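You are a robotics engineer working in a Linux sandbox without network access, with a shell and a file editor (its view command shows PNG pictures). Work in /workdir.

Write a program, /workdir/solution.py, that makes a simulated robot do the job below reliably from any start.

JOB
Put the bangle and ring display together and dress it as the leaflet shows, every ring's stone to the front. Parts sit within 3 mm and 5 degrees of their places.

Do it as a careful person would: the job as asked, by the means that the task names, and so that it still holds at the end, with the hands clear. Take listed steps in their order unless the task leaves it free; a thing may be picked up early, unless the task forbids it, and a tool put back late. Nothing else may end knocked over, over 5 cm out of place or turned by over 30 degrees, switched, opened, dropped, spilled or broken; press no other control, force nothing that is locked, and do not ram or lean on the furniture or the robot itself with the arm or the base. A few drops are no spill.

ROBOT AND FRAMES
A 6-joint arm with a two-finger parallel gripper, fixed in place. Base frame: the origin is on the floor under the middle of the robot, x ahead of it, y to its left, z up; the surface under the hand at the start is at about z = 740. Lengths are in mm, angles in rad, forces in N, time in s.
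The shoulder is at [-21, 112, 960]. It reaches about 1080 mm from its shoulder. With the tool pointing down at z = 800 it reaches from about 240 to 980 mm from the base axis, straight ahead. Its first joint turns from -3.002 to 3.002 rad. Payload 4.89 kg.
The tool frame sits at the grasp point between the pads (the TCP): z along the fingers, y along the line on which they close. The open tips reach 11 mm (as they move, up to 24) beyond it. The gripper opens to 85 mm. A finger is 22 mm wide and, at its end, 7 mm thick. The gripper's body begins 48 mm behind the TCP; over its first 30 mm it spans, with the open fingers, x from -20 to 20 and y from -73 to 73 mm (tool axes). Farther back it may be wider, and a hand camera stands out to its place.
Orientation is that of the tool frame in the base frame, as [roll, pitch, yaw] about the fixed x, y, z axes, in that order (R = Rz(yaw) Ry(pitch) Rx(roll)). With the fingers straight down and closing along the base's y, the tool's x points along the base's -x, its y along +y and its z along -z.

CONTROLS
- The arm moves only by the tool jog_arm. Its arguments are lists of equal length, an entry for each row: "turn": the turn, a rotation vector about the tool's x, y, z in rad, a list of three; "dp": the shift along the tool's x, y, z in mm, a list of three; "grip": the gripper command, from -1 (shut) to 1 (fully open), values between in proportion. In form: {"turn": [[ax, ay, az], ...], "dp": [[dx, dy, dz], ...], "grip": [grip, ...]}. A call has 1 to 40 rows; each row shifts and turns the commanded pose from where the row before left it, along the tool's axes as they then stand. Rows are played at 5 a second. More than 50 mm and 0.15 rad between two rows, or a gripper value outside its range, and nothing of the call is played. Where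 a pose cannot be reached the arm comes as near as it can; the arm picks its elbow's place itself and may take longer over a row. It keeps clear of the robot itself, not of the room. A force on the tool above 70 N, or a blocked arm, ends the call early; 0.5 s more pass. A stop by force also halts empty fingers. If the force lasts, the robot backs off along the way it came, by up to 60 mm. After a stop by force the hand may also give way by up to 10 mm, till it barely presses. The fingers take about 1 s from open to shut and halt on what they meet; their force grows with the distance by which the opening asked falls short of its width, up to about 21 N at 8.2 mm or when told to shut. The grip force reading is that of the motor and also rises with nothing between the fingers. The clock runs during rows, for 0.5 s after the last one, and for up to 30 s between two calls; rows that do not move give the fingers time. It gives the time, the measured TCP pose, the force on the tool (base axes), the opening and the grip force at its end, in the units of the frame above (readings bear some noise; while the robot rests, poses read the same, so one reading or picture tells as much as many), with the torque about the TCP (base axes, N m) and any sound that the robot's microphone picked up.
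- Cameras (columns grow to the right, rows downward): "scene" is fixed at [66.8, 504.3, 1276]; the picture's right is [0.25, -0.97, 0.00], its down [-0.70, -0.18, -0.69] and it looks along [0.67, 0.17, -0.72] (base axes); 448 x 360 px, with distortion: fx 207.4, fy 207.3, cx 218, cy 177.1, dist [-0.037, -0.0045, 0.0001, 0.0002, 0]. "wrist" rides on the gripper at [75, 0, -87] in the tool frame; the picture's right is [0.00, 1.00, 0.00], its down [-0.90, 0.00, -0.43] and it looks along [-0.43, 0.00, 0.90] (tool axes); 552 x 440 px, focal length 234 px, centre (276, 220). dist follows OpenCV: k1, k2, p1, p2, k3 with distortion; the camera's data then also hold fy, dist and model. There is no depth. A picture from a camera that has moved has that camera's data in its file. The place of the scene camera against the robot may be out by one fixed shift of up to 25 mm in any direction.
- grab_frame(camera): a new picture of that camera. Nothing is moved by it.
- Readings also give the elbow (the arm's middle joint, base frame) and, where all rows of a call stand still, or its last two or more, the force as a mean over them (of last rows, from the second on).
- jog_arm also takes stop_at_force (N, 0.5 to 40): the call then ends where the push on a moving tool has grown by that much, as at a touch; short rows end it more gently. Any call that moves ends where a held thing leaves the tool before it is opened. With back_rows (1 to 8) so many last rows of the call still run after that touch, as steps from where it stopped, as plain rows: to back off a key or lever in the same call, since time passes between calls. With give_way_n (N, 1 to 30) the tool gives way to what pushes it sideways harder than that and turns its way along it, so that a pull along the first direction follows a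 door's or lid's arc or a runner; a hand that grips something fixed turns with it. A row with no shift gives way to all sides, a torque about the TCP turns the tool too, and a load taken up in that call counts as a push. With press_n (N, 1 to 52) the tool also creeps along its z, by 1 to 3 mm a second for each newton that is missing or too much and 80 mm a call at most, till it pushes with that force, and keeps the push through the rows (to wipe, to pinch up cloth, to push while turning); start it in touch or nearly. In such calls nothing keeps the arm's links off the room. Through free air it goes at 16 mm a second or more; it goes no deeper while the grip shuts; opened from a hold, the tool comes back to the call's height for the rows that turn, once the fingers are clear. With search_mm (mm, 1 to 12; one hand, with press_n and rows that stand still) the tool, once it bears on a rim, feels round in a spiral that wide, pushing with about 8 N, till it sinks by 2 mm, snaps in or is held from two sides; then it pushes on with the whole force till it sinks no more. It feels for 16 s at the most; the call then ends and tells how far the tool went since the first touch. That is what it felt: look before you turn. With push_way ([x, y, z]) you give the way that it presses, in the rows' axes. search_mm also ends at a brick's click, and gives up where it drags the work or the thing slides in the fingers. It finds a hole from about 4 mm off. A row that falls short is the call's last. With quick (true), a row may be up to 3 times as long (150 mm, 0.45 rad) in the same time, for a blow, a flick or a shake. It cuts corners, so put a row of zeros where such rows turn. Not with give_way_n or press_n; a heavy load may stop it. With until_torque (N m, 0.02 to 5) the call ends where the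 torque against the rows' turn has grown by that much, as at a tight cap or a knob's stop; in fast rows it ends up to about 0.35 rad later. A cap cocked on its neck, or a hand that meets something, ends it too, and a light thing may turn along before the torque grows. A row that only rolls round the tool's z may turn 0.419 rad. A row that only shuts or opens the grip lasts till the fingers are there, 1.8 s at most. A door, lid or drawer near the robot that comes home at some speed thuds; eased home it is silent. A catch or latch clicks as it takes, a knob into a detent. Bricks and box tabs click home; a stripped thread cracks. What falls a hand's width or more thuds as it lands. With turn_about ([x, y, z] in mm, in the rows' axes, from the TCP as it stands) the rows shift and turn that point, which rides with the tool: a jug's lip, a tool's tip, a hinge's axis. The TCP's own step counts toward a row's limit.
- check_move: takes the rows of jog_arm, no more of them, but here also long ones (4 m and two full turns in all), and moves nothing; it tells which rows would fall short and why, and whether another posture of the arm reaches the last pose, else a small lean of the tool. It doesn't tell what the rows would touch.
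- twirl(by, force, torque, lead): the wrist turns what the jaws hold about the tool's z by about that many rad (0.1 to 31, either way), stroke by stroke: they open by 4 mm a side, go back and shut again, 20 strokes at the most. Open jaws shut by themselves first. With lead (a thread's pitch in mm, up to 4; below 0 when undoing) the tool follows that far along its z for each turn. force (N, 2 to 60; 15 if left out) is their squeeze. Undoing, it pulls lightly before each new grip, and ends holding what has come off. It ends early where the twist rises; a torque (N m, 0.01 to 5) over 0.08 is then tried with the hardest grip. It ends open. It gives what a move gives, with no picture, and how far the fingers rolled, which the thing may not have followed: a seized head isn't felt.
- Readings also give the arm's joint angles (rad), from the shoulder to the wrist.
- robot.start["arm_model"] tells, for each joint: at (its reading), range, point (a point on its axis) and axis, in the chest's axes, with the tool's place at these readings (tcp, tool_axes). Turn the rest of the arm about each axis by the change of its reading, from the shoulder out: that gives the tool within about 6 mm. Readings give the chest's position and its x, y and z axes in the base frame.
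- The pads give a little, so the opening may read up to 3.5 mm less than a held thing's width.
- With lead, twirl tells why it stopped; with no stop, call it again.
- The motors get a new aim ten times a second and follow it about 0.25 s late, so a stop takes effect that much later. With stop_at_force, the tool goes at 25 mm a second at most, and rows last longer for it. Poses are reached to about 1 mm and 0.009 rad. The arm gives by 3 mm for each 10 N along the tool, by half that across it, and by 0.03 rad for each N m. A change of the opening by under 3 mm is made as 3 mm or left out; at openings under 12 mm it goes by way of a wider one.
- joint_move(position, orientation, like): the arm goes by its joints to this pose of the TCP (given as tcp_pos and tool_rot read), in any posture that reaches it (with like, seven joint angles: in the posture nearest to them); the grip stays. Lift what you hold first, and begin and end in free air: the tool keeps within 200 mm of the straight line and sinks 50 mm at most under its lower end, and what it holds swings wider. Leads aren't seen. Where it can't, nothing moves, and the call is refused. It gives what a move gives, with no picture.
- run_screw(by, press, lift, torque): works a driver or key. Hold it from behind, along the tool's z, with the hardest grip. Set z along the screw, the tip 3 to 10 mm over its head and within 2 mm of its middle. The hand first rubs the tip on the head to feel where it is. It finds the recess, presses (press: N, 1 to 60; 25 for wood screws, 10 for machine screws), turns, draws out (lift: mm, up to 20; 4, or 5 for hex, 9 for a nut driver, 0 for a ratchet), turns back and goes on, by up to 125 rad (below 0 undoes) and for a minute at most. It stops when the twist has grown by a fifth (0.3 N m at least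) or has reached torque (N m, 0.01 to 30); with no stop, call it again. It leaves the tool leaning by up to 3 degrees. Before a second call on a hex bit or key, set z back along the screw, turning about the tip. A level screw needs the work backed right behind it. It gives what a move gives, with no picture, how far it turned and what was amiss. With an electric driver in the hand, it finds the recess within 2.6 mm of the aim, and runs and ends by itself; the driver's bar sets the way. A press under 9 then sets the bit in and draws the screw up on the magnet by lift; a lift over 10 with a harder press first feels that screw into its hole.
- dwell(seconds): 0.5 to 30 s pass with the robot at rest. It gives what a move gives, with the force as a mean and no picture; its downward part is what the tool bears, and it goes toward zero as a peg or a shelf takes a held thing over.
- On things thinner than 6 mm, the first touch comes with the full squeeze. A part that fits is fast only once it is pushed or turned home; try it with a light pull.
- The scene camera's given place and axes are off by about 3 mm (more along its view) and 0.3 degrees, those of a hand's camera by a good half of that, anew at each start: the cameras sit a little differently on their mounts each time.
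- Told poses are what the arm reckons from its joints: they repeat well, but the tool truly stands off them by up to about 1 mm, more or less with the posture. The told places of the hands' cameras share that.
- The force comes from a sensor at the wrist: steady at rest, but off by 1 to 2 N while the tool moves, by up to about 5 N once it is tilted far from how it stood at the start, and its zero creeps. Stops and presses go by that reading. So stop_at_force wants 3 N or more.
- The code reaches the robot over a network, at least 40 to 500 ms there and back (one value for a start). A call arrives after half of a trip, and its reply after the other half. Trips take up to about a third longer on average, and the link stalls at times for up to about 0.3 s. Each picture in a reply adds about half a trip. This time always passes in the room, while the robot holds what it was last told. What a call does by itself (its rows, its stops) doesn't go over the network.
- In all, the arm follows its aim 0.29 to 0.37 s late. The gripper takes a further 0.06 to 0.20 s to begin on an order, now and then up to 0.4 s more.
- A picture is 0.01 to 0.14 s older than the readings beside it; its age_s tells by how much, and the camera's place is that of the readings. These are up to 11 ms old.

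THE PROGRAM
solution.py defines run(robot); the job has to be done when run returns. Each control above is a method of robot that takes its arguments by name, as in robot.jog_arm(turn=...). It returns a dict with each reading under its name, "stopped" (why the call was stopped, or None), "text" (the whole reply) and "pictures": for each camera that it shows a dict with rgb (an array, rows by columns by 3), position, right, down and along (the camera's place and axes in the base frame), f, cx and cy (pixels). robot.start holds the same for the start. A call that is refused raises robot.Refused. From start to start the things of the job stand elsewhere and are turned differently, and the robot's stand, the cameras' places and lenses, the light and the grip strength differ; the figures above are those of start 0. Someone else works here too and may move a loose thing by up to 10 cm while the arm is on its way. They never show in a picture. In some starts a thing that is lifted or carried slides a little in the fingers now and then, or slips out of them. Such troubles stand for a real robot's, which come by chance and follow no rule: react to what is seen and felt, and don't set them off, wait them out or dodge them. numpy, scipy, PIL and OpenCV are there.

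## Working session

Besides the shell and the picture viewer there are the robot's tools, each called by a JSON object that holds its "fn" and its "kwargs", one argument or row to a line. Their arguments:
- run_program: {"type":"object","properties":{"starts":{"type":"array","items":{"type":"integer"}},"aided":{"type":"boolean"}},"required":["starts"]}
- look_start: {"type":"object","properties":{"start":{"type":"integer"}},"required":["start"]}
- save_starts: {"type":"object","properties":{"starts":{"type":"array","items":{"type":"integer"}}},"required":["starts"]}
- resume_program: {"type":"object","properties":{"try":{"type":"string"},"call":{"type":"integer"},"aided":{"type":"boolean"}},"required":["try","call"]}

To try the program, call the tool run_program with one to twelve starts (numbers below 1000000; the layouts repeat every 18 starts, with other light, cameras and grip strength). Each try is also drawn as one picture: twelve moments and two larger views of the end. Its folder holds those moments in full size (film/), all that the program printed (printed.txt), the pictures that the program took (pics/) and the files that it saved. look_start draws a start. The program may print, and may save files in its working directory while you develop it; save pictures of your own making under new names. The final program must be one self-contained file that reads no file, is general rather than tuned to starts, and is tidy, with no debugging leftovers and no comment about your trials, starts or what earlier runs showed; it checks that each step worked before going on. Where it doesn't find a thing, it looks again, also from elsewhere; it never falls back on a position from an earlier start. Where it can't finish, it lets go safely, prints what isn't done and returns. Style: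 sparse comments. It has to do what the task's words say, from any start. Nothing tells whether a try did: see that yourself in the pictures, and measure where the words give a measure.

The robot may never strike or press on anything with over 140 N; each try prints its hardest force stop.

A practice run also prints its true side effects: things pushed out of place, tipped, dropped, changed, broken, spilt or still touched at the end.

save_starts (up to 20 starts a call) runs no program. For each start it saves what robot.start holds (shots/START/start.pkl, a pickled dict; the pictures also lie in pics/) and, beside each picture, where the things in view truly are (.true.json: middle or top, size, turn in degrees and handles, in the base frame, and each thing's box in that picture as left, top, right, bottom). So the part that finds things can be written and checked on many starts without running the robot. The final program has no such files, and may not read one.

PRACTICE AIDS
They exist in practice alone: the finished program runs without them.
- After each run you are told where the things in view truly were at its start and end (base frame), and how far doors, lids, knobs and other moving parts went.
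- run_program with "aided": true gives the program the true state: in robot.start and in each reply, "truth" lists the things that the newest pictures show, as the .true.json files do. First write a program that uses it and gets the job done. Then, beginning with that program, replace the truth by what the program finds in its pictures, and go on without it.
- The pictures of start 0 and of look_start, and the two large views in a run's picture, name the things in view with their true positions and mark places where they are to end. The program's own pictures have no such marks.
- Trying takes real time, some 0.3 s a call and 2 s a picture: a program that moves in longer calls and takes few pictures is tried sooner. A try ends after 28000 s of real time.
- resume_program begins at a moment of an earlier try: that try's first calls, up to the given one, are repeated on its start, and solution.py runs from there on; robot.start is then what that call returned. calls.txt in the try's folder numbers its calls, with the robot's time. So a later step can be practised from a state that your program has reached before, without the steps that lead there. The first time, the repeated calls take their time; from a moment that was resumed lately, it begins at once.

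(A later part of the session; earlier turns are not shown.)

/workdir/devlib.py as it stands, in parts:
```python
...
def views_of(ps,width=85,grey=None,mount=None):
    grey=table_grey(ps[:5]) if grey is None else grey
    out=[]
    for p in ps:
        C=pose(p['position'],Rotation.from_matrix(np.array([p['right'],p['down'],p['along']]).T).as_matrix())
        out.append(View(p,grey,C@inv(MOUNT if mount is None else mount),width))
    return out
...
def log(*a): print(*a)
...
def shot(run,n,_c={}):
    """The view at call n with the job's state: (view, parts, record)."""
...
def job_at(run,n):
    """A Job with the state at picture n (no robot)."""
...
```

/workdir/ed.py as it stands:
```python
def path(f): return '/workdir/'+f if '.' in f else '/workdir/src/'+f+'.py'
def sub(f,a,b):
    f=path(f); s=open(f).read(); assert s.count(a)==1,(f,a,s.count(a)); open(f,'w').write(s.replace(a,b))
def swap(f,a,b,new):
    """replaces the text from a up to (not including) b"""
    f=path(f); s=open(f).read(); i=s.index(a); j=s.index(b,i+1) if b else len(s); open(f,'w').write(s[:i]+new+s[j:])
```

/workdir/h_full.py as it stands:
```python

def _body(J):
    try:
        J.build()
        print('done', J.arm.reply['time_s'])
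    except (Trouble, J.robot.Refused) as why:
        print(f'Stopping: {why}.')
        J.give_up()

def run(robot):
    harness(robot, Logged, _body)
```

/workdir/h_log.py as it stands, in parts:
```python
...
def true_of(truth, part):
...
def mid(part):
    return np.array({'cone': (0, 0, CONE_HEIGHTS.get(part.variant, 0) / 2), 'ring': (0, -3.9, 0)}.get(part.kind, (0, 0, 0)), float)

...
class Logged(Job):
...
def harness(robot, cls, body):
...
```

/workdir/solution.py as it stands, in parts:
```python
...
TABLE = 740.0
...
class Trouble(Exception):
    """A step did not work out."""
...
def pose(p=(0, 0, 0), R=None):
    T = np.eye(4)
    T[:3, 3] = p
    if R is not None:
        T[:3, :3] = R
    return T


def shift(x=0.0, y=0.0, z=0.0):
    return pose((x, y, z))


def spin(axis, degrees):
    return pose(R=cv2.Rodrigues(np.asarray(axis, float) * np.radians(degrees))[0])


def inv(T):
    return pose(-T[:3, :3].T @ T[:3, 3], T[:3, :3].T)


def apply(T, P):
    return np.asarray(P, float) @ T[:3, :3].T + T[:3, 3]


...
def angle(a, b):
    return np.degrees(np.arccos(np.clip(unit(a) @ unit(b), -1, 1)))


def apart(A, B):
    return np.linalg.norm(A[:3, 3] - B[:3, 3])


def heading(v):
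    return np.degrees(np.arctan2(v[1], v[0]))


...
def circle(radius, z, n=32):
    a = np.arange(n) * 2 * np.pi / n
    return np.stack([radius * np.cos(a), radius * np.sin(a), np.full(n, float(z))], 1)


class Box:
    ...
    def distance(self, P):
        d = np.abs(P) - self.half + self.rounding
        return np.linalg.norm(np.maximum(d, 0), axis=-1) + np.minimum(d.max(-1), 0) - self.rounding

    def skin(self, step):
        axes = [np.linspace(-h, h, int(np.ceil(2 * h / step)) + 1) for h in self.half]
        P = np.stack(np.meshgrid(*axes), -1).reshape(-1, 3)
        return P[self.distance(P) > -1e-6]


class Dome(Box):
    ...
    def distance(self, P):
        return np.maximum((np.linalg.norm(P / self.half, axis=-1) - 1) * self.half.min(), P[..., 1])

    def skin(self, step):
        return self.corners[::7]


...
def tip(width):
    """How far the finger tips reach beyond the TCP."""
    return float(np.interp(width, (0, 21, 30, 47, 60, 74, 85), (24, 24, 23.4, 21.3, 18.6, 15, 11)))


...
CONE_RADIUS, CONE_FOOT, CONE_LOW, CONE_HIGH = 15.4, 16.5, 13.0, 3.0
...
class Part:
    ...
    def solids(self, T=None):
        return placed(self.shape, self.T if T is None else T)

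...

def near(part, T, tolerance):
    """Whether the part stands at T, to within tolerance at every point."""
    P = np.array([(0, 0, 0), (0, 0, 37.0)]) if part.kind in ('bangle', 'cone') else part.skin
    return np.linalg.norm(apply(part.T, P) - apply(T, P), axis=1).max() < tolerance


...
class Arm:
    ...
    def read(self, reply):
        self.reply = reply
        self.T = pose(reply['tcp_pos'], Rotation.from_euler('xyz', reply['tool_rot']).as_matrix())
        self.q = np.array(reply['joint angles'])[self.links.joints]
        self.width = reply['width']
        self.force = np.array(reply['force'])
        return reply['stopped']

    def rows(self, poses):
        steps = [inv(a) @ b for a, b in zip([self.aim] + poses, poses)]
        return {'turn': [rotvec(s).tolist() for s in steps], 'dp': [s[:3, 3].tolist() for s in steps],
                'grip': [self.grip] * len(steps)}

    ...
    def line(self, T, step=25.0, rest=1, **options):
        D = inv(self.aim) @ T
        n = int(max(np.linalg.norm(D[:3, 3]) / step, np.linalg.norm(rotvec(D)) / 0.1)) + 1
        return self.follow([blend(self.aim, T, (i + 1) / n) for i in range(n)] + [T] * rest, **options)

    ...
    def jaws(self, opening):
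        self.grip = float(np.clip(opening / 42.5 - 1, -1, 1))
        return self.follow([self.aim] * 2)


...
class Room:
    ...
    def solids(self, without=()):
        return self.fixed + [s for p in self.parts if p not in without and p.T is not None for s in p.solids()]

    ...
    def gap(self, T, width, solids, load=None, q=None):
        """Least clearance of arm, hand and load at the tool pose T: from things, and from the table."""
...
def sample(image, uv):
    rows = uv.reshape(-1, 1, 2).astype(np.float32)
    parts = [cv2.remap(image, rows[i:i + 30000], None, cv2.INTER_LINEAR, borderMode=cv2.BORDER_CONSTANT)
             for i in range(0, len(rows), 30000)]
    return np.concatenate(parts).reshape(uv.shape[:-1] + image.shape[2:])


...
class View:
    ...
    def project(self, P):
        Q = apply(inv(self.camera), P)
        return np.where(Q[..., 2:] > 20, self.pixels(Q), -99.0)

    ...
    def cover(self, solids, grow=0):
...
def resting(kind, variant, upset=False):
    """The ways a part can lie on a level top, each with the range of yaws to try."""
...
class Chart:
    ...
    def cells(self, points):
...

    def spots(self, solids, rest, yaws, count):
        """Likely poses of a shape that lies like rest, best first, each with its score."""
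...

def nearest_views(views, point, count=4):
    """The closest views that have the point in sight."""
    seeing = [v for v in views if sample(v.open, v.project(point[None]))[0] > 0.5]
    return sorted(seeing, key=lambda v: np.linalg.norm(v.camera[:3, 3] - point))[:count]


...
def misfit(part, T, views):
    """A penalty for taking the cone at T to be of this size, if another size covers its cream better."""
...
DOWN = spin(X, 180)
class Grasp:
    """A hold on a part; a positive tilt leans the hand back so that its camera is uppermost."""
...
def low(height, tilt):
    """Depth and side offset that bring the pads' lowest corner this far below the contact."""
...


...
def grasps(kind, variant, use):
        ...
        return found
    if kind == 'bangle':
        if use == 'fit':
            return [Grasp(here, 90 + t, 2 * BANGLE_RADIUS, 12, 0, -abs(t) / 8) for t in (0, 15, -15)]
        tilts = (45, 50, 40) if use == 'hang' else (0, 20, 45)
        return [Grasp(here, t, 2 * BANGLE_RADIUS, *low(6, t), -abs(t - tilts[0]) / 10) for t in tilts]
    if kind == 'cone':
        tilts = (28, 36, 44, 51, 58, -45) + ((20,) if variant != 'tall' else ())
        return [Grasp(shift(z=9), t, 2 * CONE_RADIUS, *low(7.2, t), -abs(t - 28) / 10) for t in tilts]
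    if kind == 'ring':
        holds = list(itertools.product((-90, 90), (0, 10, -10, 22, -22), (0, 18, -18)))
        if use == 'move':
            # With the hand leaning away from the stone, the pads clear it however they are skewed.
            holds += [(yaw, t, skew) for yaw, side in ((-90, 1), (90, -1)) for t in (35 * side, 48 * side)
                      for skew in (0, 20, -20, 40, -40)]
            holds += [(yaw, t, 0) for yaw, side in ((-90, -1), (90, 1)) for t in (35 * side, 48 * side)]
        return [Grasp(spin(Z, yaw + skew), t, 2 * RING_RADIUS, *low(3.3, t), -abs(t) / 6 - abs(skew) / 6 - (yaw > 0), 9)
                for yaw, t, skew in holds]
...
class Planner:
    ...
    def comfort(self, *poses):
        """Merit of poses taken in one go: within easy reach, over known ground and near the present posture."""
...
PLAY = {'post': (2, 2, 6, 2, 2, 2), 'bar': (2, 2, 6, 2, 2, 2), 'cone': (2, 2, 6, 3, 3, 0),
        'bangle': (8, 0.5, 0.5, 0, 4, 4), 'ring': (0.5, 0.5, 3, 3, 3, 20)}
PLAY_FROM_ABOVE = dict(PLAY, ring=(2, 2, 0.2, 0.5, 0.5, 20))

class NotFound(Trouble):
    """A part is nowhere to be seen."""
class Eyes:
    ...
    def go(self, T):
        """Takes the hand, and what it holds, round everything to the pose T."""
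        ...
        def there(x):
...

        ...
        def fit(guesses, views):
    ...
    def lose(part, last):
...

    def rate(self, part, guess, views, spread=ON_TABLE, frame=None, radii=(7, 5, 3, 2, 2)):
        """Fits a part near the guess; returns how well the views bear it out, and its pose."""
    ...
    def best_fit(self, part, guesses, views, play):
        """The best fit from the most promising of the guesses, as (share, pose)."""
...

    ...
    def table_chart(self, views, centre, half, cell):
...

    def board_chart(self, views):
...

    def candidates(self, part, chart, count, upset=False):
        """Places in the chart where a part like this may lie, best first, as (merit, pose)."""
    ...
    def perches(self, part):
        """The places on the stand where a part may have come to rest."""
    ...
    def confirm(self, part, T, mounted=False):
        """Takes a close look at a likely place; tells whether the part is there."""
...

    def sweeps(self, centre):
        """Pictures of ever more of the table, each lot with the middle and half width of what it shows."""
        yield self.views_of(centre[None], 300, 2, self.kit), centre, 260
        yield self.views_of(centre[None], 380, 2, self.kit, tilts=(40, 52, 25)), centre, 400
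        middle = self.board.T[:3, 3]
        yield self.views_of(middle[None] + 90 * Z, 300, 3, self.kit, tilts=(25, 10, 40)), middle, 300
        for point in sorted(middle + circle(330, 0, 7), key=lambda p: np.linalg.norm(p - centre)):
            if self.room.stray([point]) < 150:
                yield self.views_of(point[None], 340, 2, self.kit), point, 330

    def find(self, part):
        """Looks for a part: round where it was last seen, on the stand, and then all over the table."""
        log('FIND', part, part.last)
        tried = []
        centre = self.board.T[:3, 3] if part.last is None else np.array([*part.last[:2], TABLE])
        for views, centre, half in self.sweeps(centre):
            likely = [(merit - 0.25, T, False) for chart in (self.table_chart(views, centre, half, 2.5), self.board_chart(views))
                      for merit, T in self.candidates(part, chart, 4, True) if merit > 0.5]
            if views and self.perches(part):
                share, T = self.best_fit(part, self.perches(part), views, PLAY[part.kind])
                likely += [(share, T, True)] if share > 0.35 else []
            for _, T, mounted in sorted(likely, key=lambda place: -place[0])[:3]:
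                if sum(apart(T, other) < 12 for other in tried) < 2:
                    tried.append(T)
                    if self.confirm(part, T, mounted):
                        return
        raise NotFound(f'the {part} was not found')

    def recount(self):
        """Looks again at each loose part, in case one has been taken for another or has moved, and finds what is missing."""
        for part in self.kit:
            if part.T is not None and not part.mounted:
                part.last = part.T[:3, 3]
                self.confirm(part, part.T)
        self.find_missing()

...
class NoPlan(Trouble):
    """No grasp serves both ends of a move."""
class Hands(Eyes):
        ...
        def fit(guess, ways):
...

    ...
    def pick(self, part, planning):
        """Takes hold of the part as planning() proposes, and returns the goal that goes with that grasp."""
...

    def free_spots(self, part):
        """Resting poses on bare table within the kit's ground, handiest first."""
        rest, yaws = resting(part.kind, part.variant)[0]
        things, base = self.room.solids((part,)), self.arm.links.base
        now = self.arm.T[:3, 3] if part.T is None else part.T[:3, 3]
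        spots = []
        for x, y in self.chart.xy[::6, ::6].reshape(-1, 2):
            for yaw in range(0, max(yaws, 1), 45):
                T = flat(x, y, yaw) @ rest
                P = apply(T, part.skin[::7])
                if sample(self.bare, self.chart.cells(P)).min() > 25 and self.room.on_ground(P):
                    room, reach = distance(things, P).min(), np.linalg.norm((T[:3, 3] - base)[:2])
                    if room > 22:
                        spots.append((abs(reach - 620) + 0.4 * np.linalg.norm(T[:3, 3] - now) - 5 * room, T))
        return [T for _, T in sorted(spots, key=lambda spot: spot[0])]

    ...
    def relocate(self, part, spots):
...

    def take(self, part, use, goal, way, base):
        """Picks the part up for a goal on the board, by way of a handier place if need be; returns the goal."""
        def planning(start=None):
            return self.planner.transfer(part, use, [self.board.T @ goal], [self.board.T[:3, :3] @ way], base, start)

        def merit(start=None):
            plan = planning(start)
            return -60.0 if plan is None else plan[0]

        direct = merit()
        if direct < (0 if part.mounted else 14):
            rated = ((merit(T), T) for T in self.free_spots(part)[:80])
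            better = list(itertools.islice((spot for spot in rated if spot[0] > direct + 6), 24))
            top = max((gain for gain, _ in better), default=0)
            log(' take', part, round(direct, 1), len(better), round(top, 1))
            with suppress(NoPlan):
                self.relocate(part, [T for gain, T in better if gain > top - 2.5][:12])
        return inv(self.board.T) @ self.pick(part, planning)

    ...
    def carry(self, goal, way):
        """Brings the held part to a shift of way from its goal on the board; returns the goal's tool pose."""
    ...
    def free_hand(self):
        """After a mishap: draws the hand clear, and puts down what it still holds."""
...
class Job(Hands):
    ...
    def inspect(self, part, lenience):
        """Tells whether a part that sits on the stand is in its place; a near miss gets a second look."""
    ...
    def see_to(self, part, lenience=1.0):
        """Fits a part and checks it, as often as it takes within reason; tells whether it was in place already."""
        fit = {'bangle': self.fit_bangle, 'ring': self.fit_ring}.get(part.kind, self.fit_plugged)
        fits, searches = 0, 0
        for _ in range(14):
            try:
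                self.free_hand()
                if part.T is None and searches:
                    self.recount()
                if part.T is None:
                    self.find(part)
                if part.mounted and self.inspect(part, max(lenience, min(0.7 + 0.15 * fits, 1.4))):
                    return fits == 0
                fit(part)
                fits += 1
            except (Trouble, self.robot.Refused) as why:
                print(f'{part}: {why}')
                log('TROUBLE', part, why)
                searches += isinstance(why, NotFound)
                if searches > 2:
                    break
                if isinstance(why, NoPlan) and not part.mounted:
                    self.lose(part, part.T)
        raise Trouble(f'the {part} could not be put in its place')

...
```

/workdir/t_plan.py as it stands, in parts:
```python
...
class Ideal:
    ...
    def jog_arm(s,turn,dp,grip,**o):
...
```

```bash
cd /workdir && cat > e11.py <<'E'
from ed import *
sub('e_find','''def nearest_views(''','''def filling(part, views, point, known):
    """Poses near a point, at any slant, in which the part lies over most of its own colours."""
    random, marks, found = np.random.default_rng(0), [], []
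    middle = part.skin.mean(0)
    size = np.linalg.norm(part.skin - middle, axis=1).max()
    for colour in sorted({s.colour for s in part.shape if s.colour} - {'silver shiny'}):
        points = skin([s for s in part.shape if s.colour == colour], 4) - middle
        alike = [(s, T) for s, T in known if s.colour and s.colour.split()[0] == colour.split()[0]]
        maps = [v.colour(colour) * v.open * (1 - 0.6 * v.cover(alike, 1)) for v in views]
        marks.append((random.permutation(points)[:32], maps))
    for _ in range(4):
        turns, at = Rotation.from_quat(random.normal(size=(1200, 4))), point + random.normal(0, 8 + size / 3, (1200, 3))
        for spread in (0.4, 0.3, 0.2, 0.14, 0.1, 0.06, 0.04, 0.0):
            clouds = [at[:, None] + points @ turns.inv().as_matrix() for points, _ in marks]
            score = (np.concatenate(clouds, 1)[..., 2].min(1) - TABLE).clip(None, 0) / 20
            for cloud, (_, maps) in zip(clouds, marks):
                score += np.mean([sample(cv2.GaussianBlur(sure, (0, 0), 0.8 + spread * size / 5), v.project(cloud)).mean(1)
                                  for v, sure in zip(views, maps)], axis=0)
            best = np.repeat(np.argsort(-score)[:40], 30)
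            turns = Rotation.from_rotvec(random.normal(0, spread, (1200, 3))) * turns[best]
            at = at[best] + random.normal(0, spread * size / 2, (1200, 3))
        T = pose(at[0], turns[0].as_matrix()) @ pose(-middle)
        axis, period = {'post': (Z, 90), 'bar': (X, 90), 'ring': (Z, 360)}.get(part.kind, (Z, 1))
        found += [T @ spin(axis, roll) for roll in range(0, period, 15)]
    return found


def nearest_views(''')
swap('g_eyes','    def sweeps(','    def sweeps(self','') if False else None
sub('g_eyes','''    def sweeps(self, centre):''','''    def examine(self, part, point):
        """Looks from three sides at a place where the part may lean on something; tells whether it is there."""
        size, others = np.linalg.norm(np.ptp(part.skin, axis=0)), self.room.solids((part,))
        views = self.views_of(point + circle(size / 3, 0, 6), 150 + 0.6 * size, 3, (part,))
        if len(views) > 1:
            share, T = self.best_fit(part, filling(part, views, point, others), views, ASKEW)
            level = 0.42 if part.T is None else self.rate(part, part.T, views)[0]
            log(' examine', part, round(share, 2), round(level, 2), T[:3, 3], T[2, :3], round(distance(others, apply(T, part.skin)).min(), 1))
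            if share > level + 0.08 and distance(others, apply(T, part.skin)).min() > -5 and misfit(part, T, views) < 0.2:
                rolls = range(0, 360, 90) if part is self.bar else (0,)
                part.T = max((T @ spin(X, roll) for roll in rolls), key=lambda T: T[2, 2])
        return part.T is not None

    def sweeps(self, centre):''')
swap('g_eyes','''        tried = []
        centre = self.board''','''    def recount''','''        tried, examined = [], []
        centre = self.board.T[:3, 3] if part.last is None else np.array([*part.last[:2], TABLE])
        for views, centre, half in self.sweeps(centre):
            charts = self.table_chart(views, centre, half, 2.5), self.board_chart(views)
            likely = [(merit - 0.25, T, False) for chart in charts
                      for merit, T in self.candidates(part, chart, 4, True) if merit > 0.5]
            if views and self.perches(part):
                share, T = self.best_fit(part, self.perches(part), views, PLAY[part.kind])
                likely += [(share, T, True)] if share > 0.35 else []
            for _, T, mounted in sorted(likely, key=lambda place: -place[0])[:3]:
                if sum(apart(T, other) < 12 for other in tried) < 2:
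                    tried.append(T)
                    if self.confirm(part, T, mounted):
                        points = apply(part.T, part.skin)
                        if not mounted and distance(self.room.solids((part,)), points + 4 * Z).min() < 3:
                            self.examine(part, points.mean(0))
                        return
            rest, yaws = resting(part.kind, part.variant)[0]
            patches = [spot for chart in charts for spot in chart.spots(part.shape, shift(z=chart.centre[2]) @ rest, yaws, 2)]
            log(' patches', [(round(score, 2), T[:3, 3].round()) for score, T in patches])
            for score, T in sorted(patches, key=lambda spot: -spot[0])[:2]:
                if score > 0.12 and all(apart(T, other) > 30 for other in examined):
                    examined.append(T)
                    if self.examine(part, T[:3, 3] + 10 * Z):
                        return
        raise NotFound(f'the {part} was not found')

''')
sub('g_eyes','''PLAY_FROM_ABOVE =''','''ASKEW = (8, 8, 8, 10, 10, 10)
PLAY_FROM_ABOVE =''')
sub('f_plan','''        return [Grasp(shift(z=9), t, 2 * CONE_RADIUS, *low(7.2, t), -abs(t - 28) / 10) for t in tilts]
''','''        found = [Grasp(shift(z=9), t, 2 * CONE_RADIUS, *low(7.2, t), -abs(t - 28) / 10) for t in tilts]
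        if use == 'move':
            found += [Grasp(shift(z=9), t, 2 * CONE_RADIUS, 8, 0, -4) for t in (75, 95, 115, 135)]
        return found
''')
sub('h_hands','''    def free_spots(self, part):
        """Resting poses on bare table within the kit's ground, handiest first."""
        rest, yaws = resting(part.kind, part.variant)[0]
''','''    def free_spots(self, part, upset=False):
        """Resting poses on bare table within the kit's ground, handiest first."""
        rest, yaws = resting(part.kind, part.variant, upset)[-1]
''')
swap('h_hands','''        direct = merit()
''','''        return inv(self.board.T) @ self.pick(part, planning)''','''        direct, lying = merit(), part.kind == 'cone' and part.T[2, 2] < 0.7
        for upset in (False, True)[:1 + lying] if direct < (0 if part.mounted else 14) else ():
            rated = ((merit(T), T) for T in self.free_spots(part, upset)[:80])
            better = list(itertools.islice((spot for spot in rated if spot[0] > direct + 6), 24))
            top = max((gain for gain, _ in better), default=0)
            log(' take', part, upset, round(direct, 1), len(better), round(top, 1))
            with suppress(NoPlan):
                self.relocate(part, [T for gain, T in better if gain > top - 2.5][:12])
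                break
''')
sub('h_hands','''    def take(self, part, use''','''    def shove(self, part):
        """With shut fingers, pushes a part that no grasp suits towards open ground, or a ring on its edge over."""
        arm, things, points = self.arm, self.room.solids((part,)), apply(part.T, part.skin)
        middle, best = points.mean(0), (-np.inf, None)
        yaws, length, height = range(0, 360, 30), 45, 0
        if on_edge(part):
            middle, yaws, length, height = part.T[:3, 3], heading(part.T[:3, 2]) + np.array([0, 180]), 22, 6
        for yaw, roll, tilt in itertools.product(yaws, range(0, 360, 90), (0, 20, -20, 40)):
            way = apply(spin(Z, yaw), X)
            behind = middle + height * Z + way * (((points - middle) @ way).min() - (15 if roll % 180 == 0 else 11))
            T = pose(behind) @ spin(Z, yaw + roll) @ DOWN @ spin(Y, tilt) @ shift(z=-tip(0))
            stroke = [T @ shift(z=-45), T, pose(way * length) @ T]
            ease, pushed = self.planner.comfort(*stroke), points + way * (length - 10)
            if ease is not None and min(min(self.room.gap(S, 0, things)) for S in stroke) > 1:
                room = min(distance(things, pushed[pushed[:, 2] >= middle[2]] + 12 * Z).min(), 20)
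                bare = min(sample(self.bare, self.chart.cells(pushed)).min(), 15)
                best = max(best, (ease - abs(tilt) / 10 - 4 * (roll % 180 == 0) + room + bare, stroke), key=lambda plan: plan[0])
        log(' shove', part, best[0])
        if best[1]:
            above, start, end = best[1]
            arm.jaws(0)
            self.go(above)
            if not arm.line(start, step=5, stop_at_force=4):
                arm.line(end, step=5, stop_at_force=6)
            arm.line(arm.aim @ shift(z=-45))

    def take(self, part, use''')
sub('b_parts','''def near(part''','''def on_edge(part):
    return part.kind == 'ring' and abs(part.T[2, 2]) < 0.7


def near(part''')
swap('i_job','''        fits, searches = 0, 0''','''        raise Trouble(f'the {part} could not''','''        fits, searches, stuck = 0, 0, False
        for _ in range(14):
            try:
                self.free_hand()
                if part.T is None and searches:
                    self.recount()
                if part.T is None:
                    self.find(part)
                if part.mounted and self.inspect(part, max(lenience, min(0.7 + 0.15 * fits, 1.4))):
                    return fits == 0
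                if on_edge(part):
                    raise NoPlan(f'the {part} stands on its edge')
                fit(part)
                fits, stuck = fits + 1, False
            except (Trouble, self.robot.Refused) as why:
                print(f'{part}: {why}')
                log('TROUBLE', part, why)
                searches += isinstance(why, NotFound)
                if searches > 2:
                    break
                if isinstance(why, NoPlan) and not part.mounted:
                    if stuck or on_edge(part):
                        with suppress(Trouble, self.robot.Refused):
                            self.shove(part)
                    stuck = True
                    self.lose(part, part.T)
''')
E
PYTHONPATH=. python e11.py && cat > h_drop.py <<'E'

import random as _random
class Dropper(Logged):
    """Lets each part slip once, somewhere along a carry."""
    def __init__(self, robot):
        Logged.__init__(self, robot)
        self.rand, self.dropped, self.watch = _random.Random(SEED + int(robot.start['tcp_pos'][0] * 10)), set(), None
        arm, plain = self.arm, self.arm.follow
        def follow(poses, **options):
            p = self.held
            if p is not None and p.kind in KINDS and p not in self.dropped and len(poses) > 9 and not options and arm.grip < -0.9:
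                self.dropped.add(p); self.watch = p
                k = min(self.rand.randrange(2, len(poses) - 3), 36); rows = arm.rows(poses[:k + 3])
                rows['grip'][k:] = [min((arm.width + 14) / 42.5 - 1, 1)] * 3
                arm.read(self.robot.jog_arm(**rows)); arm.aim = arm.T; arm.jaws(0)
                log('DROP', p, k, len(poses), poses[k][:3, 3].round(), 'call', self.robot.n)
                return 'the held thing left the tool'
            return plain(poses, **options)
        arm.follow = follow
    def find(self, part):
        t0 = self.arm.reply['time_s']
        try: Logged.find(self, part)
        finally:
            t = true_of(self.robot.truth, part)
            est = None if part.T is None else apply(part.T, mid(part))
            log('FOUND', part, 'dt', round(self.arm.reply['time_s'] - t0), 'true', t and (t['centre'], t['tilt']), 'est', None if est is None else (est.round(), round(angle(part.T[:3, 2], Z)), part.mounted), 'call', self.robot.n)
    def see_to(self, part, lenience=1.0):
        try: return Logged.see_to(self, part, lenience)
        except Trouble as why:
            log('FAILED', why, 'call', self.robot.n)
            if part.kind in ('post', 'bar'): raise
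            if part.kind == 'cone': self.rings = {c: r for c, r in self.rings.items() if r.pin != part.pin}
            else: self.skip = getattr(self, 'skip', []) + [part]
            return True

def run(robot):
    harness(robot, Dropper, _body)
E
cat > drops.py <<'E'
import sys,glob,re
for pat in sys.argv[1:]:
  for d in sorted(glob.glob(f'/workdir/runs/{pat}*')):
    print('==',d.split('/')[-1],open(d+'/printed.txt').read().strip().split('\n')[-1][:100])
    for l in open(d+'/log.txt'):
        l=re.sub(r'\s+',' ',l.replace('[ ','[').replace('[ ','[')).strip().replace('.0,','').replace('.0]',']').replace('. ',' ').replace('.]',']'); w=l.split(' ')[0]
        if w in('FOUND','FAILED','shove','examine','FINAL') or w=='TROUBLE' and 'left the tool' not in l or w=='take' and 'True' in l: print(' ',l[:600 if w=='FINAL' else 150])
        elif w=='DROP': print(l[:70])
E
(cat src/*.py h_log.py h_drop.py; echo "SEED=1; KINDS=('cone','ring','bangle')") > solution.py && python -c "import solution" && cat > t_tmp.py <<'E'
from devlib import *
J,v,r=job_at('023_start3',552)
p=J.rings['purple']; views=[shot('023_start3',n)[0] for n in (548,550,552)]
t=time.time(); g=filling(p,views,np.array([285,555,755.]),J.room.solids((p,))); print(time.time()-t,[ (T[:3,3].round(),T[:3,2].round(2)) for T in g[::24]])
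s,T=J.best_fit(p,g,views,ASKEW); print(s,T.round(2),p.T.round(2),time.time()-t)
E
python t_tmp.py
```

```text
0.6067278385162354 [(array([280., 563., 753.]), array([-0.53, -0.84, -0.11])), (array([280., 563., 752.]), array([-0.54, -0.83, -0.15])), (array([280., 563., 751.]), array([-0.51, -0.85, -0.15])), (array([280., 563., 753.]), array([-0.54, -0.83, -0.13]))]
0.7854212754752703 [[ 8.3000e-01  1.6000e-01 -5.3000e-01  2.8027e+02]
 [-5.2000e-01 -1.2000e-01 -8.5000e-01  5.6150e+02]
 [-2.0000e-01  9.8000e-01 -2.0000e-02  7.5234e+02]
 [ 0.0000e+00  0.0000e+00  0.0000e+00  1.0000e+00]] [[ 5.4000e-01 -6.4000e-01 -5.4000e-01  2.8015e+02]
 [-3.5000e-01  4.2000e-01 -8.4000e-01  5.6139e+02]
 [ 7.7000e-01  6.4000e-01  0.0000e+00  7.5150e+02]
 [ 0.0000e+00  0.0000e+00  0.0000e+00  1.0000e+00]] 1.9484024047851562
```

{"fn": "run_program", "kwargs": {
  "starts": [7,10],
  "aided": true
}}

```text
start 7: the program crashed; ended at 0 s after 0 calls; force stops 0; side effects: none; picture: runs/024_start7/film.png
truly, at the start (base frame, mm): display board middle [289.0, 412.0, 761.0], turned 43.0 degrees; square post middle [227.0, 634.0, 754.0], turned 74.0 degrees; bangle bar middle [459.0, 721.0, 763.0], turned 24.0 degrees; jade bangle middle [649.0, 464.0, 747.0], turned -30.0 degrees; gilt bangle middle [667.0, 289.0, 747.0], turned 6.0 degrees; carnelian bangle middle [764.0, 351.0, 747.0], turned -44.0 degrees; lapis bangle middle [533.0, 412.0, 747.0], turned -46.0 degrees; short ring cone middle [-27.0, 652.0, 766.0], turned 63.0 degrees; orange enamel ring middle [461.0, 213.0, 744.0], turned 153.0 degrees; medium ring cone middle [185.0, 764.0, 774.0], turned -168.0 degrees; blue enamel ring middle [486.0, 487.0, 744.0], turned -100.0 degrees; tall ring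 cone middle [191.0, 522.0, 782.0], turned -20.0 degrees; purple enamel ring middle [544.0, 618.0, 744.0], turned 55.0 degrees; medium ring cone middle [253.0, 841.0, 774.0], turned 105.0 degrees; green enamel ring middle [404.0, 242.0, 744.0], turned -80.0 degrees; short ring cone middle [25.0, 769.0, 766.0], turned 64.0 degrees
truly, at the end (base frame, mm): display board middle [289.0, 412.0, 761.0], turned 43.0 degrees; square post middle [227.0, 634.0, 754.0], turned 74.0 degrees; bangle bar middle [459.0, 721.0, 763.0], turned 24.0 degrees; jade bangle middle [649.0, 464.0, 747.0], turned -30.0 degrees; gilt bangle middle [667.0, 289.0, 747.0], turned 6.0 degrees; carnelian bangle middle [764.0, 351.0, 747.0], turned -44.0 degrees; lapis bangle middle [533.0, 412.0, 747.0], turned -46.0 degrees; short ring cone middle [-27.0, 652.0, 766.0], turned 63.0 degrees; orange enamel ring middle [461.0, 213.0, 744.0], turned 153.0 degrees; medium ring cone middle [185.0, 764.0, 774.0], turned -168.0 degrees; blue enamel ring middle [486.0, 487.0, 744.0], turned -100.0 degrees; tall ring cone middle [191.0, 522.0, 782.0], turned -20.0 degrees; purple enamel ring middle [544.0, 618.0, 744.0], turned 55.0 degrees; medium ring cone middle [253.0, 841.0, 774.0], turned 105.0 degrees; green enamel ring middle [404.0, 242.0, 744.0], turned -80.0 degrees; short ring cone middle [25.0, 769.0, 766.0], turned 64.0 degrees
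Traceback (most recent call last):
  File "solution.py", line 2419, in run
    harness(robot, Dropper, _body)
                            ^^^^^
NameError: name '_body' is not defined

start 10: the program crashed; ended at 0 s after 0 calls; force stops 0; side effects: none; picture: runs/024_start10/film.png
truly, at the start (base frame, mm): display board middle [357.0, 320.0, 761.0], turned -125.0 degrees; square post middle [234.0, 688.0, 754.0], turned 39.0 degrees; bangle bar middle [362.0, 748.0, 763.0], turned 138.0 degrees; jade bangle middle [694.0, 385.0, 747.0], turned -43.0 degrees; gilt bangle middle [690.0, 230.0, 747.0], turned -48.0 degrees; carnelian bangle middle [798.0, 288.0, 747.0], turned 2.0 degrees; lapis bangle middle [614.0, 309.0, 747.0], turned -33.0 degrees; short ring cone middle [447.0, 507.0, 766.0], turned -49.0 degrees; orange enamel ring middle [728.0, 128.0, 744.0], turned -58.0 degrees; medium ring cone middle [170.0, 546.0, 774.0], turned 104.0 degrees; blue enamel ring middle [527.0, 252.0, 744.0], turned -6.0 degrees; tall ring cone middle [89.0, 634.0, 782.0], turned 50.0 degrees; purple enamel ring middle [584.0, 547.0, 744.0], turned 105.0 degrees; medium ring cone middle [266.0, 485.0, 774.0], turned -2.0 degrees; green enamel ring middle [557.0, 194.0, 744.0], turned -79.0 degrees; short ring cone middle [508.0, 522.0, 766.0], turned 111.0 degrees
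truly, at the end (base frame, mm): display board middle [357.0, 320.0, 761.0], turned -125.0 degrees; square post middle [234.0, 688.0, 754.0], turned 39.0 degrees; bangle bar middle [362.0, 748.0, 763.0], turned 138.0 degrees; jade bangle middle [694.0, 385.0, 747.0], turned -43.0 degrees; gilt bangle middle [690.0, 230.0, 747.0], turned -48.0 degrees; carnelian bangle middle [798.0, 288.0, 747.0], turned 2.0 degrees; lapis bangle middle [614.0, 309.0, 747.0], turned -33.0 degrees; short ring cone middle [447.0, 507.0, 766.0], turned -49.0 degrees; orange enamel ring middle [728.0, 128.0, 744.0], turned -58.0 degrees; medium ring cone middle [170.0, 546.0, 774.0], turned 104.0 degrees; blue enamel ring middle [527.0, 252.0, 744.0], turned -6.0 degrees; tall ring cone middle [89.0, 634.0, 782.0], turned 50.0 degrees; purple enamel ring middle [584.0, 547.0, 744.0], turned 105.0 degrees; medium ring cone middle [266.0, 485.0, 774.0], turned -2.0 degrees; green enamel ring middle [557.0, 194.0, 744.0], turned -79.0 degrees; short ring cone middle [508.0, 522.0, 766.0], turned 111.0 degrees
Traceback (most recent call last):
  File "solution.py", line 2419, in run
    harness(robot, Dropper, _body)
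                            ^^^^^
NameError: name '_body' is not defined
```

```bash
cd /workdir && (cat src/*.py h_log.py h_full.py h_drop.py; echo "SEED=1; KINDS=('cone','ring','bangle')") > solution.py && python -m pyflakes solution.py 2>/dev/null | head; python -c "import solution; print(solution._body, solution.Dropper)"
```

```text
<function _body at 0x7f277dd4fec0> <class 'solution.Dropper'>
```

{"fn": "run_program", "kwargs": {
  "starts": [7,10],
  "aided": true
}}

```text
start 7: the program ran to its end; ended at 4277 s after 1740 calls; force stops 0; side effects: red bangle was dropped, not set down; blue bangle was dropped, not set down; green bangle was dropped, not set down; gold bangle was dropped, not set down; picture: runs/025_start7/film.png
truly, at the start (base frame, mm): display board middle [289.0, 412.0, 761.0], turned 43.0 degrees; square post middle [227.0, 634.0, 754.0], turned 74.0 degrees; bangle bar middle [459.0, 721.0, 763.0], turned 24.0 degrees; jade bangle middle [649.0, 464.0, 747.0], turned -30.0 degrees; gilt bangle middle [667.0, 289.0, 747.0], turned 6.0 degrees; carnelian bangle middle [764.0, 351.0, 747.0], turned -44.0 degrees; lapis bangle middle [533.0, 412.0, 747.0], turned -46.0 degrees; short ring cone middle [-27.0, 652.0, 766.0], turned 63.0 degrees; orange enamel ring middle [461.0, 213.0, 744.0], turned 153.0 degrees; medium ring cone middle [185.0, 764.0, 774.0], turned -168.0 degrees; blue enamel ring middle [486.0, 487.0, 744.0], turned -100.0 degrees; tall ring cone middle [191.0, 522.0, 782.0], turned -20.0 degrees; purple enamel ring middle [544.0, 618.0, 744.0], turned 55.0 degrees; medium ring cone middle [253.0, 841.0, 774.0], turned 105.0 degrees; green enamel ring middle [404.0, 242.0, 744.0],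 turned -80.0 degrees; short ring cone middle [25.0, 769.0, 766.0], turned 64.0 degrees
truly, at the end (base frame, mm): display board middle [289.0, 409.0, 761.0], turned 43.0 degrees; square post middle [254.0, 446.0, 830.0], turned -47.0 degrees; bangle bar middle [254.0, 446.0, 913.0], turned -137.0 degrees; jade bangle middle [184.0, 380.0, 903.0], turned 134.0 degrees; gilt bangle middle [214.0, 409.0, 903.0], turned -46.0 degrees; carnelian bangle middle [294.0, 483.0, 903.0], turned -47.0 degrees; lapis bangle middle [325.0, 511.0, 903.0], turned 133.0 degrees; short ring cone middle [468.0, 359.0, 751.0], turned 85.0 degrees; orange enamel ring middle [461.0, 213.0, 744.0], turned 153.0 degrees; medium ring cone middle [241.0, 377.0, 780.0], turned -29.0 degrees; blue enamel ring middle [465.0, 545.0, 744.0], turned -125.0 degrees; tall ring cone middle [322.0, 374.0, 812.0], turned -13.0 degrees; purple enamel ring middle [324.0, 372.0, 817.0], turned 45.0 degrees; medium ring cone middle [362.0, 413.0, 804.0], turned 144.0 degrees; green enamel ring middle [364.0, 410.0, 810.0], turned -135.0 degrees; short ring cone middle [444.0, 538.0, 751.0], turned 138.0 degrees
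ed: the held thing left the tool
green bangle: the arm was stopped: the held thing left the tool
blue bangle: the arm was stopped: the held thing left the tool
short cone: the arm was stopped: the held thing left the tool
short cone: no grasp suits the short cone
short cone: no grasp suits the short cone
short cone: no grasp suits the short cone
short cone: the short cone was not found
short cone: no grasp suits the short cone
short cone: the short cone was not found
short cone: no grasp suits the short cone
short cone: no grasp suits the short cone
short cone: no grasp suits the short cone
short cone: no grasp suits the short cone
short cone: no grasp suits the short cone
short cone: no grasp suits the short cone
short cone: no grasp suits the short cone
medium cone: the arm was stopped: the held thing left the tool
medium cone: no grasp suits the medium cone
medium cone: no grasp suits the medium cone
medium cone: no grasp suits the medium cone
medium cone: no grasp suits the medium cone
medium cone: no grasp suits the medium cone
medium cone: no grasp suits the medium cone
medium cone: no grasp suits the medium cone
medium cone: no grasp suits the medium cone
medium cone: no grasp suits the medium cone
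medium cone: no grasp suits the medium cone
medium cone: no grasp suits the medium cone
medium cone: no grasp suits the medium cone
medium cone: no grasp suits the medium cone
tall cone: the arm was stopped: the held thing left the tool
medium cone: the arm was stopped: the held thing left the tool
short cone: the arm was stopped: the held thing left the tool
short cone: no grasp suits the short cone
short cone: no grasp suits the short cone
short cone: no grasp suits the short cone
short cone: no grasp suits the short cone
short cone: no grasp suits the short cone
short cone: no grasp suits the short cone
short cone: no grasp suits the short cone
short cone: no grasp suits the short cone
short cone: no grasp suits the short cone
short cone: no grasp suits the short cone
short cone: no grasp suits the short cone
short cone: no grasp suits the short cone
short cone: no grasp suits the short cone
purple ring: the arm was stopped: the held thing left the tool
green ring: the arm was stopped: the held thing left the tool
green ring: the green ring stands on its edge
green ring: the green ring stands on its edge
green ring: the green ring stands on its edge
green ring: the green ring stands on its edge
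green ring: the green ring stands on its edge
done 4276.6

start 10: the program ran to its end; ended at 5028 s after 2015 calls; force stops 0; side effects: blue bangle is still touched; picture: runs/025_start10/film.png
truly, at the start (base frame, mm): display board middle [357.0, 320.0, 761.0], turned -125.0 degrees; square post middle [234.0, 688.0, 754.0], turned 39.0 degrees; bangle bar middle [362.0, 748.0, 763.0], turned 138.0 degrees; jade bangle middle [694.0, 385.0, 747.0], turned -43.0 degrees; gilt bangle middle [690.0, 230.0, 747.0], turned -48.0 degrees; carnelian bangle middle [798.0, 288.0, 747.0], turned 2.0 degrees; lapis bangle middle [614.0, 309.0, 747.0], turned -33.0 degrees; short ring cone middle [447.0, 507.0, 766.0], turned -49.0 degrees; orange enamel ring middle [728.0, 128.0, 744.0], turned -58.0 degrees; medium ring cone middle [170.0, 546.0, 774.0], turned 104.0 degrees; blue enamel ring middle [527.0, 252.0, 744.0], turned -6.0 degrees; tall ring cone middle [89.0, 634.0, 782.0], turned 50.0 degrees; purple enamel ring middle [584.0, 547.0, 744.0], turned 105.0 degrees; medium ring cone middle [266.0, 485.0, 774.0], turned -2.0 degrees; green enamel ring middle [557.0, 194.0, 744.0], turned -79.0 degrees; short ring cone middle [508.0, 522.0, 766.0], turned 111.0 degrees
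truly, at the end (base frame, mm): display board middle [357.0, 320.0, 761.0], turned -125.0 degrees; square post middle [399.0, 293.0, 830.0], turned -35.0 degrees; bangle bar middle [400.0, 294.0, 913.0], turned 55.0 degrees; jade bangle middle [455.0, 374.0, 899.0], turned -31.0 degrees; gilt bangle middle [431.0, 339.0, 901.0], turned 145.0 degrees; carnelian bangle middle [369.0, 250.0, 905.0], turned 148.0 degrees; short ring cone middle [382.0, 440.0, 796.0], turned -44.0 degrees; orange enamel ring middle [379.0, 442.0, 804.0], turned -126.0 degrees; medium ring cone middle [286.0, 301.0, 804.0], turned -92.0 degrees; blue enamel ring middle [366.0, 413.0, 781.0], turned -60.0 degrees; tall ring cone middle [318.0, 348.0, 812.0], turned 138.0 degrees; purple enamel ring middle [361.0, 339.0, 774.0], turned 69.0 degrees; medium ring cone middle [350.0, 394.0, 804.0], turned -27.0 degrees; green enamel ring middle [283.0, 303.0, 811.0], turned 54.0 degrees; short ring cone middle [170.0, 261.0, 751.0], turned -134.0 degrees
 the blue ring stands on its edge
blue ring: the blue ring stands on its edge
blue ring: the blue ring stands on its edge
blue ring: the blue ring stands on its edge
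blue ring: the blue ring stands on its edge
blue ring: the blue ring stands on its edge
blue ring: the blue ring stands on its edge
blue ring: the blue ring stands on its edge
blue ring: the blue ring stands on its edge
blue ring: the blue ring stands on its edge
purple ring: the arm was stopped: the held thing left the tool
purple ring: no grasp suits the purple ring
purple ring: no grasp suits the purple ring
purple ring: no grasp suits the purple ring
purple ring: no grasp suits the purple ring
purple ring: no grasp suits the purple ring
purple ring: no grasp suits the purple ring
purple ring: no grasp suits the purple ring
purple ring: no grasp suits the purple ring
purple ring: no grasp suits the purple ring
purple ring: no grasp suits the purple ring
purple ring: no grasp suits the purple ring
purple ring: no grasp suits the purple ring
purple ring: no grasp suits the purple ring
green ring: the arm was stopped: the held thing left the tool
blue bangle: the blue bangle was not found
blue bangle: the blue bangle was not found
blue bangle: the blue bangle was not found
blue ring: the blue ring stands on its edge
blue ring: the blue ring stands on its edge
blue ring: the blue ring stands on its edge
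blue ring: the blue ring stands on its edge
blue ring: the blue ring stands on its edge
blue ring: the blue ring stands on its edge
blue ring: the blue ring stands on its edge
blue ring: the blue ring stands on its edge
blue ring: the blue ring stands on its edge
blue ring: the blue ring stands on its edge
blue ring: the blue ring stands on its edge
blue ring: the blue ring stands on its edge
blue ring: the blue ring stands on its edge
blue ring: the blue ring stands on its edge
purple ring: no grasp suits the purple ring
purple ring: no grasp suits the purple ring
purple ring: no grasp suits the purple ring
purple ring: no grasp suits the purple ring
purple ring: no grasp suits the purple ring
purple ring: no grasp suits the purple ring
purple ring: no grasp suits the purple ring
purple ring: no grasp suits the purple ring
purple ring: no grasp suits the purple ring
purple ring: no grasp suits the purple ring
purple ring: no grasp suits the purple ring
purple ring: no grasp suits the purple ring
purple ring: no grasp suits the purple ring
purple ring: no grasp suits the purple ring
done 5027.8
```

```bash
cd /workdir && cat > drops.py <<'E'
import sys,glob,re
for pat in sys.argv[1:]:
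  for d in sorted(glob.glob(f'/workdir/runs/{pat}*')):
    print('==',d.split('/')[-1],open(d+'/printed.txt').read().strip().split('\n')[-1][:100]); k=0
    for l in open(d+'/log.txt'):
        l=re.sub(r'\s+',' ',l.replace('[ ','[').replace('[ ','[')).strip().replace('.0,','').replace('.0]',']').replace('. ',' ').replace('.]',']'); w=l.split(' ')[0]
        if w in('FOUND','shove','examine') or w=='TROUBLE' and 'left the tool' not in l and 'its edge' not in l or w=='take' and 'True' in l:
            k+=1
            if k<8: print(' ',l[:130])
        elif w=='DROP': print(l[:70]); k=0
        elif w in('FAILED','FINAL'): print(l[:600]); k=5
E
python drops.py 025
```

```text
== 025_start10 done 5027.8
DROP gilt bangle 5 30 [700 229 976] call 100
  FOUND gilt bangle dt 11 true ([690 226 747], 0) est (([691., 226., 748]), 0, False) call 110
DROP red bangle 12 33 [641 102 920] call 189
  FOUND red bangle dt 12 true ([668 103 747], 0) est (([668., 105., 748]), 0, False) call 199
DROP green bangle 11 23 [591 417 874] call 251
  examine green bangle 0.72 0.67 [587.63 375.19 750.25] [-0 -0.04 1 ] -1.8
  FOUND green bangle dt 27 true ([587 375 747], 0) est (([588., 375., 748]), 0, False) call 267
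DROP blue bangle 24 31 [330 105 1002] call 325
  FOUND blue bangle dt 106 true ([162 68 81], 56) est None call 373
  TROUBLE blue bangle the blue bangle was not found
  FOUND blue bangle dt 104 true ([162 68 81], 56) est None call 437
  FOUND blue bangle dt 110 true ([162 68 81], 56) est None call 481
  TROUBLE blue bangle the blue bangle was not found
  FOUND blue bangle dt 104 true ([162 68 81], 56) est None call 545
  FOUND blue bangle dt 110 true ([162 68 81], 56) est None call 589
FAILED the blue bangle could not be put in its place call 589
DROP short cone 5 10 [412 479 820] call 602
  FOUND short cone dt 12 true ([422 486 766], 0) est (([423., 486., 766]), 0, False) call 612
DROP medium cone 24 37 [328 415 849] call 646
  FOUND medium cone dt 12 true ([277 457 750], 103) est (([278., 457., 751]), 104, False) call 656
  take medium cone True -60.0 24 19.9
DROP tall cone 23 40 [271 469 895] call 710
  examine tall cone 0.87 0.62 [279.1 490.3 755.33] [0.62 0.74 0.26] 4.7
  FOUND tall cone dt 37 true ([301 456 762], 79) est (([301., 456., 766]), 75, False) call 728
  take tall cone True -60.0 24 19.2
DROP medium cone 21 42 [252 423 896] call 785
  examine medium cone 0.91 0.87 [256.78 414.79 757.27] [-0.84 0.51 -0.21] 0.5
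  FOUND medium cone dt 36 true ([265 382 750], 103) est (([265., 383., 751]), 104, False) call 806
  take medium cone True -60.0 24 19.5
  TROUBLE medium cone there is no free way for the arm
DROP short cone 32 47 [284 344 958] call 885
  FOUND short cone dt 12 true ([233 414 751], 109) est (([233., 414., 751]), 109, False) call 896
  take short cone True -60.0 0 0
  TROUBLE short cone no grasp suits the short cone
  FOUND short cone dt 22 true ([233 414 751], 109) est (([234., 413., 751]), 109, False) call 903
  take short cone True -60.0 0 0
  TROUBLE short cone no grasp suits the short cone
  shove short cone 34.93953010672958
FAILED the short cone could not be put in its place call 1082
DROP orange ring 25 31 [387 449 955] call 1095
  FOUND orange ring dt 14 true ([380 642 751], 90) est (([377., 642., 748]), 90, False) call 1105
  shove orange ring 34.81808725837132
  FOUND orange ring dt 13 true ([388 628 744], 0) est (([388., 629., 744]), 0, False) call 1116
DROP blue ring 29 34 [354 403 949] call 1147
  examine blue ring 0.82 0.75 [367.81 410.68 783.57] [-0.92 0.4 -0.01] 1.7
  FOUND blue ring dt 28 true ([366 413 781], 90) est (([368., 411., 778]), 90, False) call 1163
  shove blue ring -inf
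  examine blue ring 0.8 0.7 [367.9 410.63 783.36] [0.91 0.41 0.01] 1.4
  FOUND blue ring dt 34 true ([366 413 781], 90) est (([366., 414., 782]), 90, False) call 1175
  shove blue ring -inf
  examine blue ring 0.8 0.73 [367.67 410.43 783.95] [-0.12 0.99 -0.01] -5.0
FAILED the blue ring could not be put in its place call 1301
DROP purple ring 33 44 [359 379 973] call 1313
  FOUND purple ring dt 13 true ([361 339 774], 180) est (([362., 339., 774]), 0, False) call 1323
  TROUBLE purple ring no grasp suits the purple ring
  FOUND purple ring dt 28 true ([361 339 774], 180) est (([362., 339., 774]), 0, False) call 1331
  TROUBLE purple ring no grasp suits the purple ring
  shove purple ring -inf
  FOUND purple ring dt 30 true ([361 339 774], 180) est (([362., 339., 774]), 0, False) call 1339
  TROUBLE purple ring no grasp suits the purple ring
FAILED the purple ring could not be put in its place call 1413
DROP green ring 10 25 [493 254 1030] call 1426
  FOUND green ring dt 12 true ([626 324 744], 180) est (([627., 324., 744]), 0, False) call 1436
  examine blue bangle 0.15 0.42 [339.76 395.27 787.13] [-0.11 -0.98 0.18] -15.0
  examine blue bangle 0.22 0.42 [393.85 422.19 775.61] [0.21 0.98 0.02] -14.9
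  FOUND blue bangle dt 149 true ([161 68 80], 52) est None call 1519
  TROUBLE blue bangle the blue bangle was not found
  examine blue bangle 0.15 0.42 [339.72 395.54 787.5 ] [-0.13 -0.97 0.19] -14.6
  FOUND blue bangle dt 125 true ([160 68 80], 52) est None call 1570
FAILED the blue bangle could not be put in its place call 1760
  shove blue ring -inf
  examine blue ring 0.8 0.72 [367.44 410.65 784.15] [-0.04 1 -0.01] -4.8
FAILED the blue ring could not be put in its place call 1912
  TROUBLE purple ring no grasp suits the purple ring
  FOUND purple ring dt 32 true ([361 339 774], 180) est (([362., 339., 774]), 0, False) call 1920
FAILED the purple ring could not be put in its place call 2009
FINAL board [-0.97 0.37] pop(-2.0 -0.1 0.0 y0 t1) bab(-3.4 0.1 0.0 y0 t2) gib(-4.0 -0.3 -1.5 y0 t92) reb(-3.5 -0.0 2.5 y3 t88) grb(-3.4 -0.7 -3.5 y4 t92) blb(222.4 -66.8 -822.5 y30 t51) shc(-0.6 -0.4 0.0 t0) mec(-0.6 -0.2 0.0 t0) tac(-0.6 -0.0 0.0 t0) mec(0.3 0.7 0.0 t0) shc(43.6 -71.3 -45.0 t109) orr(-0.6 -0.1 0.0 y-1 t1) blr(-25.3 5.9 -29.4 y65 t90) pur(-17.9 44.3 -42.8 y-166 t180) grr(0.4 1.0 0.6 y179 t178) pir(-65.5 287.1 -60.0 y68 t0)
== 025_start7 done 4276.6
  TROUBLE gilt bangle the gilt bangle is not where it was
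  FOUND gilt bangle dt 10 true ([699 238 747], 0) est (([699., 239., 748]), 0, False) call 101
DROP gilt bangle 23 38 [208 502 1020] call 115
  FOUND gilt bangle dt 25 true ([395 764 747], 0) est (([394., 765., 748]), 0, False) call 130
DROP red bangle 36 59 [515 500 991] call 189
  FOUND red bangle dt 12 true ([599 602 747], 180) est (([597., 603., 748]), 0, False) call 199
DROP green bangle 4 36 [658 506 935] call 254
  FOUND green bangle dt 12 true ([658 511 747], 0) est (([658., 512., 748]), 0, False) call 264
DROP blue bangle 7 26 [508 444 877] call 323
  examine blue bangle 0.56 0.55 [493.51 448.11 747.86] [0 0.02 1 ] 0.3
  FOUND blue bangle dt 28 true ([494 448 747], 0) est (([494., 449., 748]), 0, False) call 339
DROP short cone 29 33 [254 305 863] call 415
  FOUND short cone dt 13 true ([301 325 781], 109) est (([299., 324., 781]), 109, False) call 427
  take short cone True -60.0 0 0
  TROUBLE short cone no grasp suits the short cone
  examine short cone 0.58 0.62 [277.75 313.84 795.89] [0.91 0.01 -0.42] 1.7
  FOUND short cone dt 36 true ([301 325 781], 109) est (([299., 324., 781]), 109, False) call 444
  take short cone True -60.0 0 0
  TROUBLE short cone no grasp suits the short cone
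FAILED the short cone could not be put in its place call 1158
DROP medium cone 22 28 [297 346 914] call 1171
  FOUND medium cone dt 13 true ([235 362 780], 103) est (([235., 363., 781]), 104, False) call 1183
  take medium cone True -60.0 24 20.5
  TROUBLE medium cone no grasp suits the medium cone
  FOUND medium cone dt 24 true ([235 362 780], 103) est (([234., 361., 781]), 104, False) call 1190
  take medium cone True -60.0 24 19.4
  TROUBLE medium cone no grasp suits the medium cone
  shove medium cone -2.5789548085317238
FAILED the medium cone could not be put in its place call 1271
DROP tall cone 23 35 [316 402 1031] call 1283
  FOUND tall cone dt 13 true ([115 623 750], 100) est (([115., 623., 750]), 100, False) call 1293
DROP medium cone 10 46 [280 803 1026] call 1326
  FOUND medium cone dt 15 true ([244 850 750], 103) est (([243., 850., 751]), 104, False) call 1336
  take medium cone True -60.0 24 20.7
DROP short cone 36 46 [405 463 1028] call 1385
  FOUND short cone dt 15 true ([396 559 751], 109) est (([396., 558., 751]), 109, False) call 1395
  take short cone True -60.0 0 0
  TROUBLE short cone no grasp suits the short cone
  FOUND short cone dt 27 true ([396 559 751], 109) est (([394., 558., 751]), 109, False) call 1401
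  take short cone True -60.0 0 0
  TROUBLE short cone no grasp suits the short cone
  shove short cone 25.63533821537716
FAILED the short cone could not be put in its place call 1563
DROP purple ring 7 12 [387 441 885] call 1575
  examine purple ring 0.74 0.69 [397.84 455.86 769.01] [-0.03 -0.01 1 ] -5.8
  FOUND purple ring dt 27 true ([401 453 774], 0) est (([401., 452., 774]), 0, False) call 1593
DROP green ring 18 24 [378 378 872] call 1644
  FOUND green ring dt 14 true ([459 382 751], 90) est (([455., 382., 755]), 90, False) call 1656
  shove green ring 34.668248632454436
  FOUND green ring dt 12 true ([459 382 751], 90) est (([458., 382., 750]), 90, False) call 1666
  shove green ring 34.725496573528865
  FOUND green ring dt 12 true ([459 382 751], 90) est (([457., 383., 748]), 90, False) call 1676
  shove green ring 34.818710504401146
  FOUND green ring dt 12 true ([459 382 751], 90) est (([454., 383., 748]), 90, False) call 1686
FINAL board [-1.19 1.36] pop(-0.4 0.9 0.0 y0 t0) bab(-0.4 0.9 0.0 y0 t0) gib(-0.9 1.1 0.5 y1 t90) reb(0.1 0.7 0.5 y0 t90) grb(0.4 0.4 0.5 y1 t90) blb(-1.1 0.0 0.5 y0 t90) shc(208.8 -110.6 -45.0 t109) mec(-0.9 57.3 -24.0 t103) tac(0.3 -0.1 0.0 t0) mec(0.1 1.1 0.0 t0) shc(-15.2 -110.6 -45.0 t109) orr(104.1 -208.7 -60.0 y110 t0) blr(277.5 31.3 -66.4 y-168 t0) pur(0.4 1.0 0.2 y2 t1) grr(-0.5 1.5 -0.4 y-178 t180)
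```

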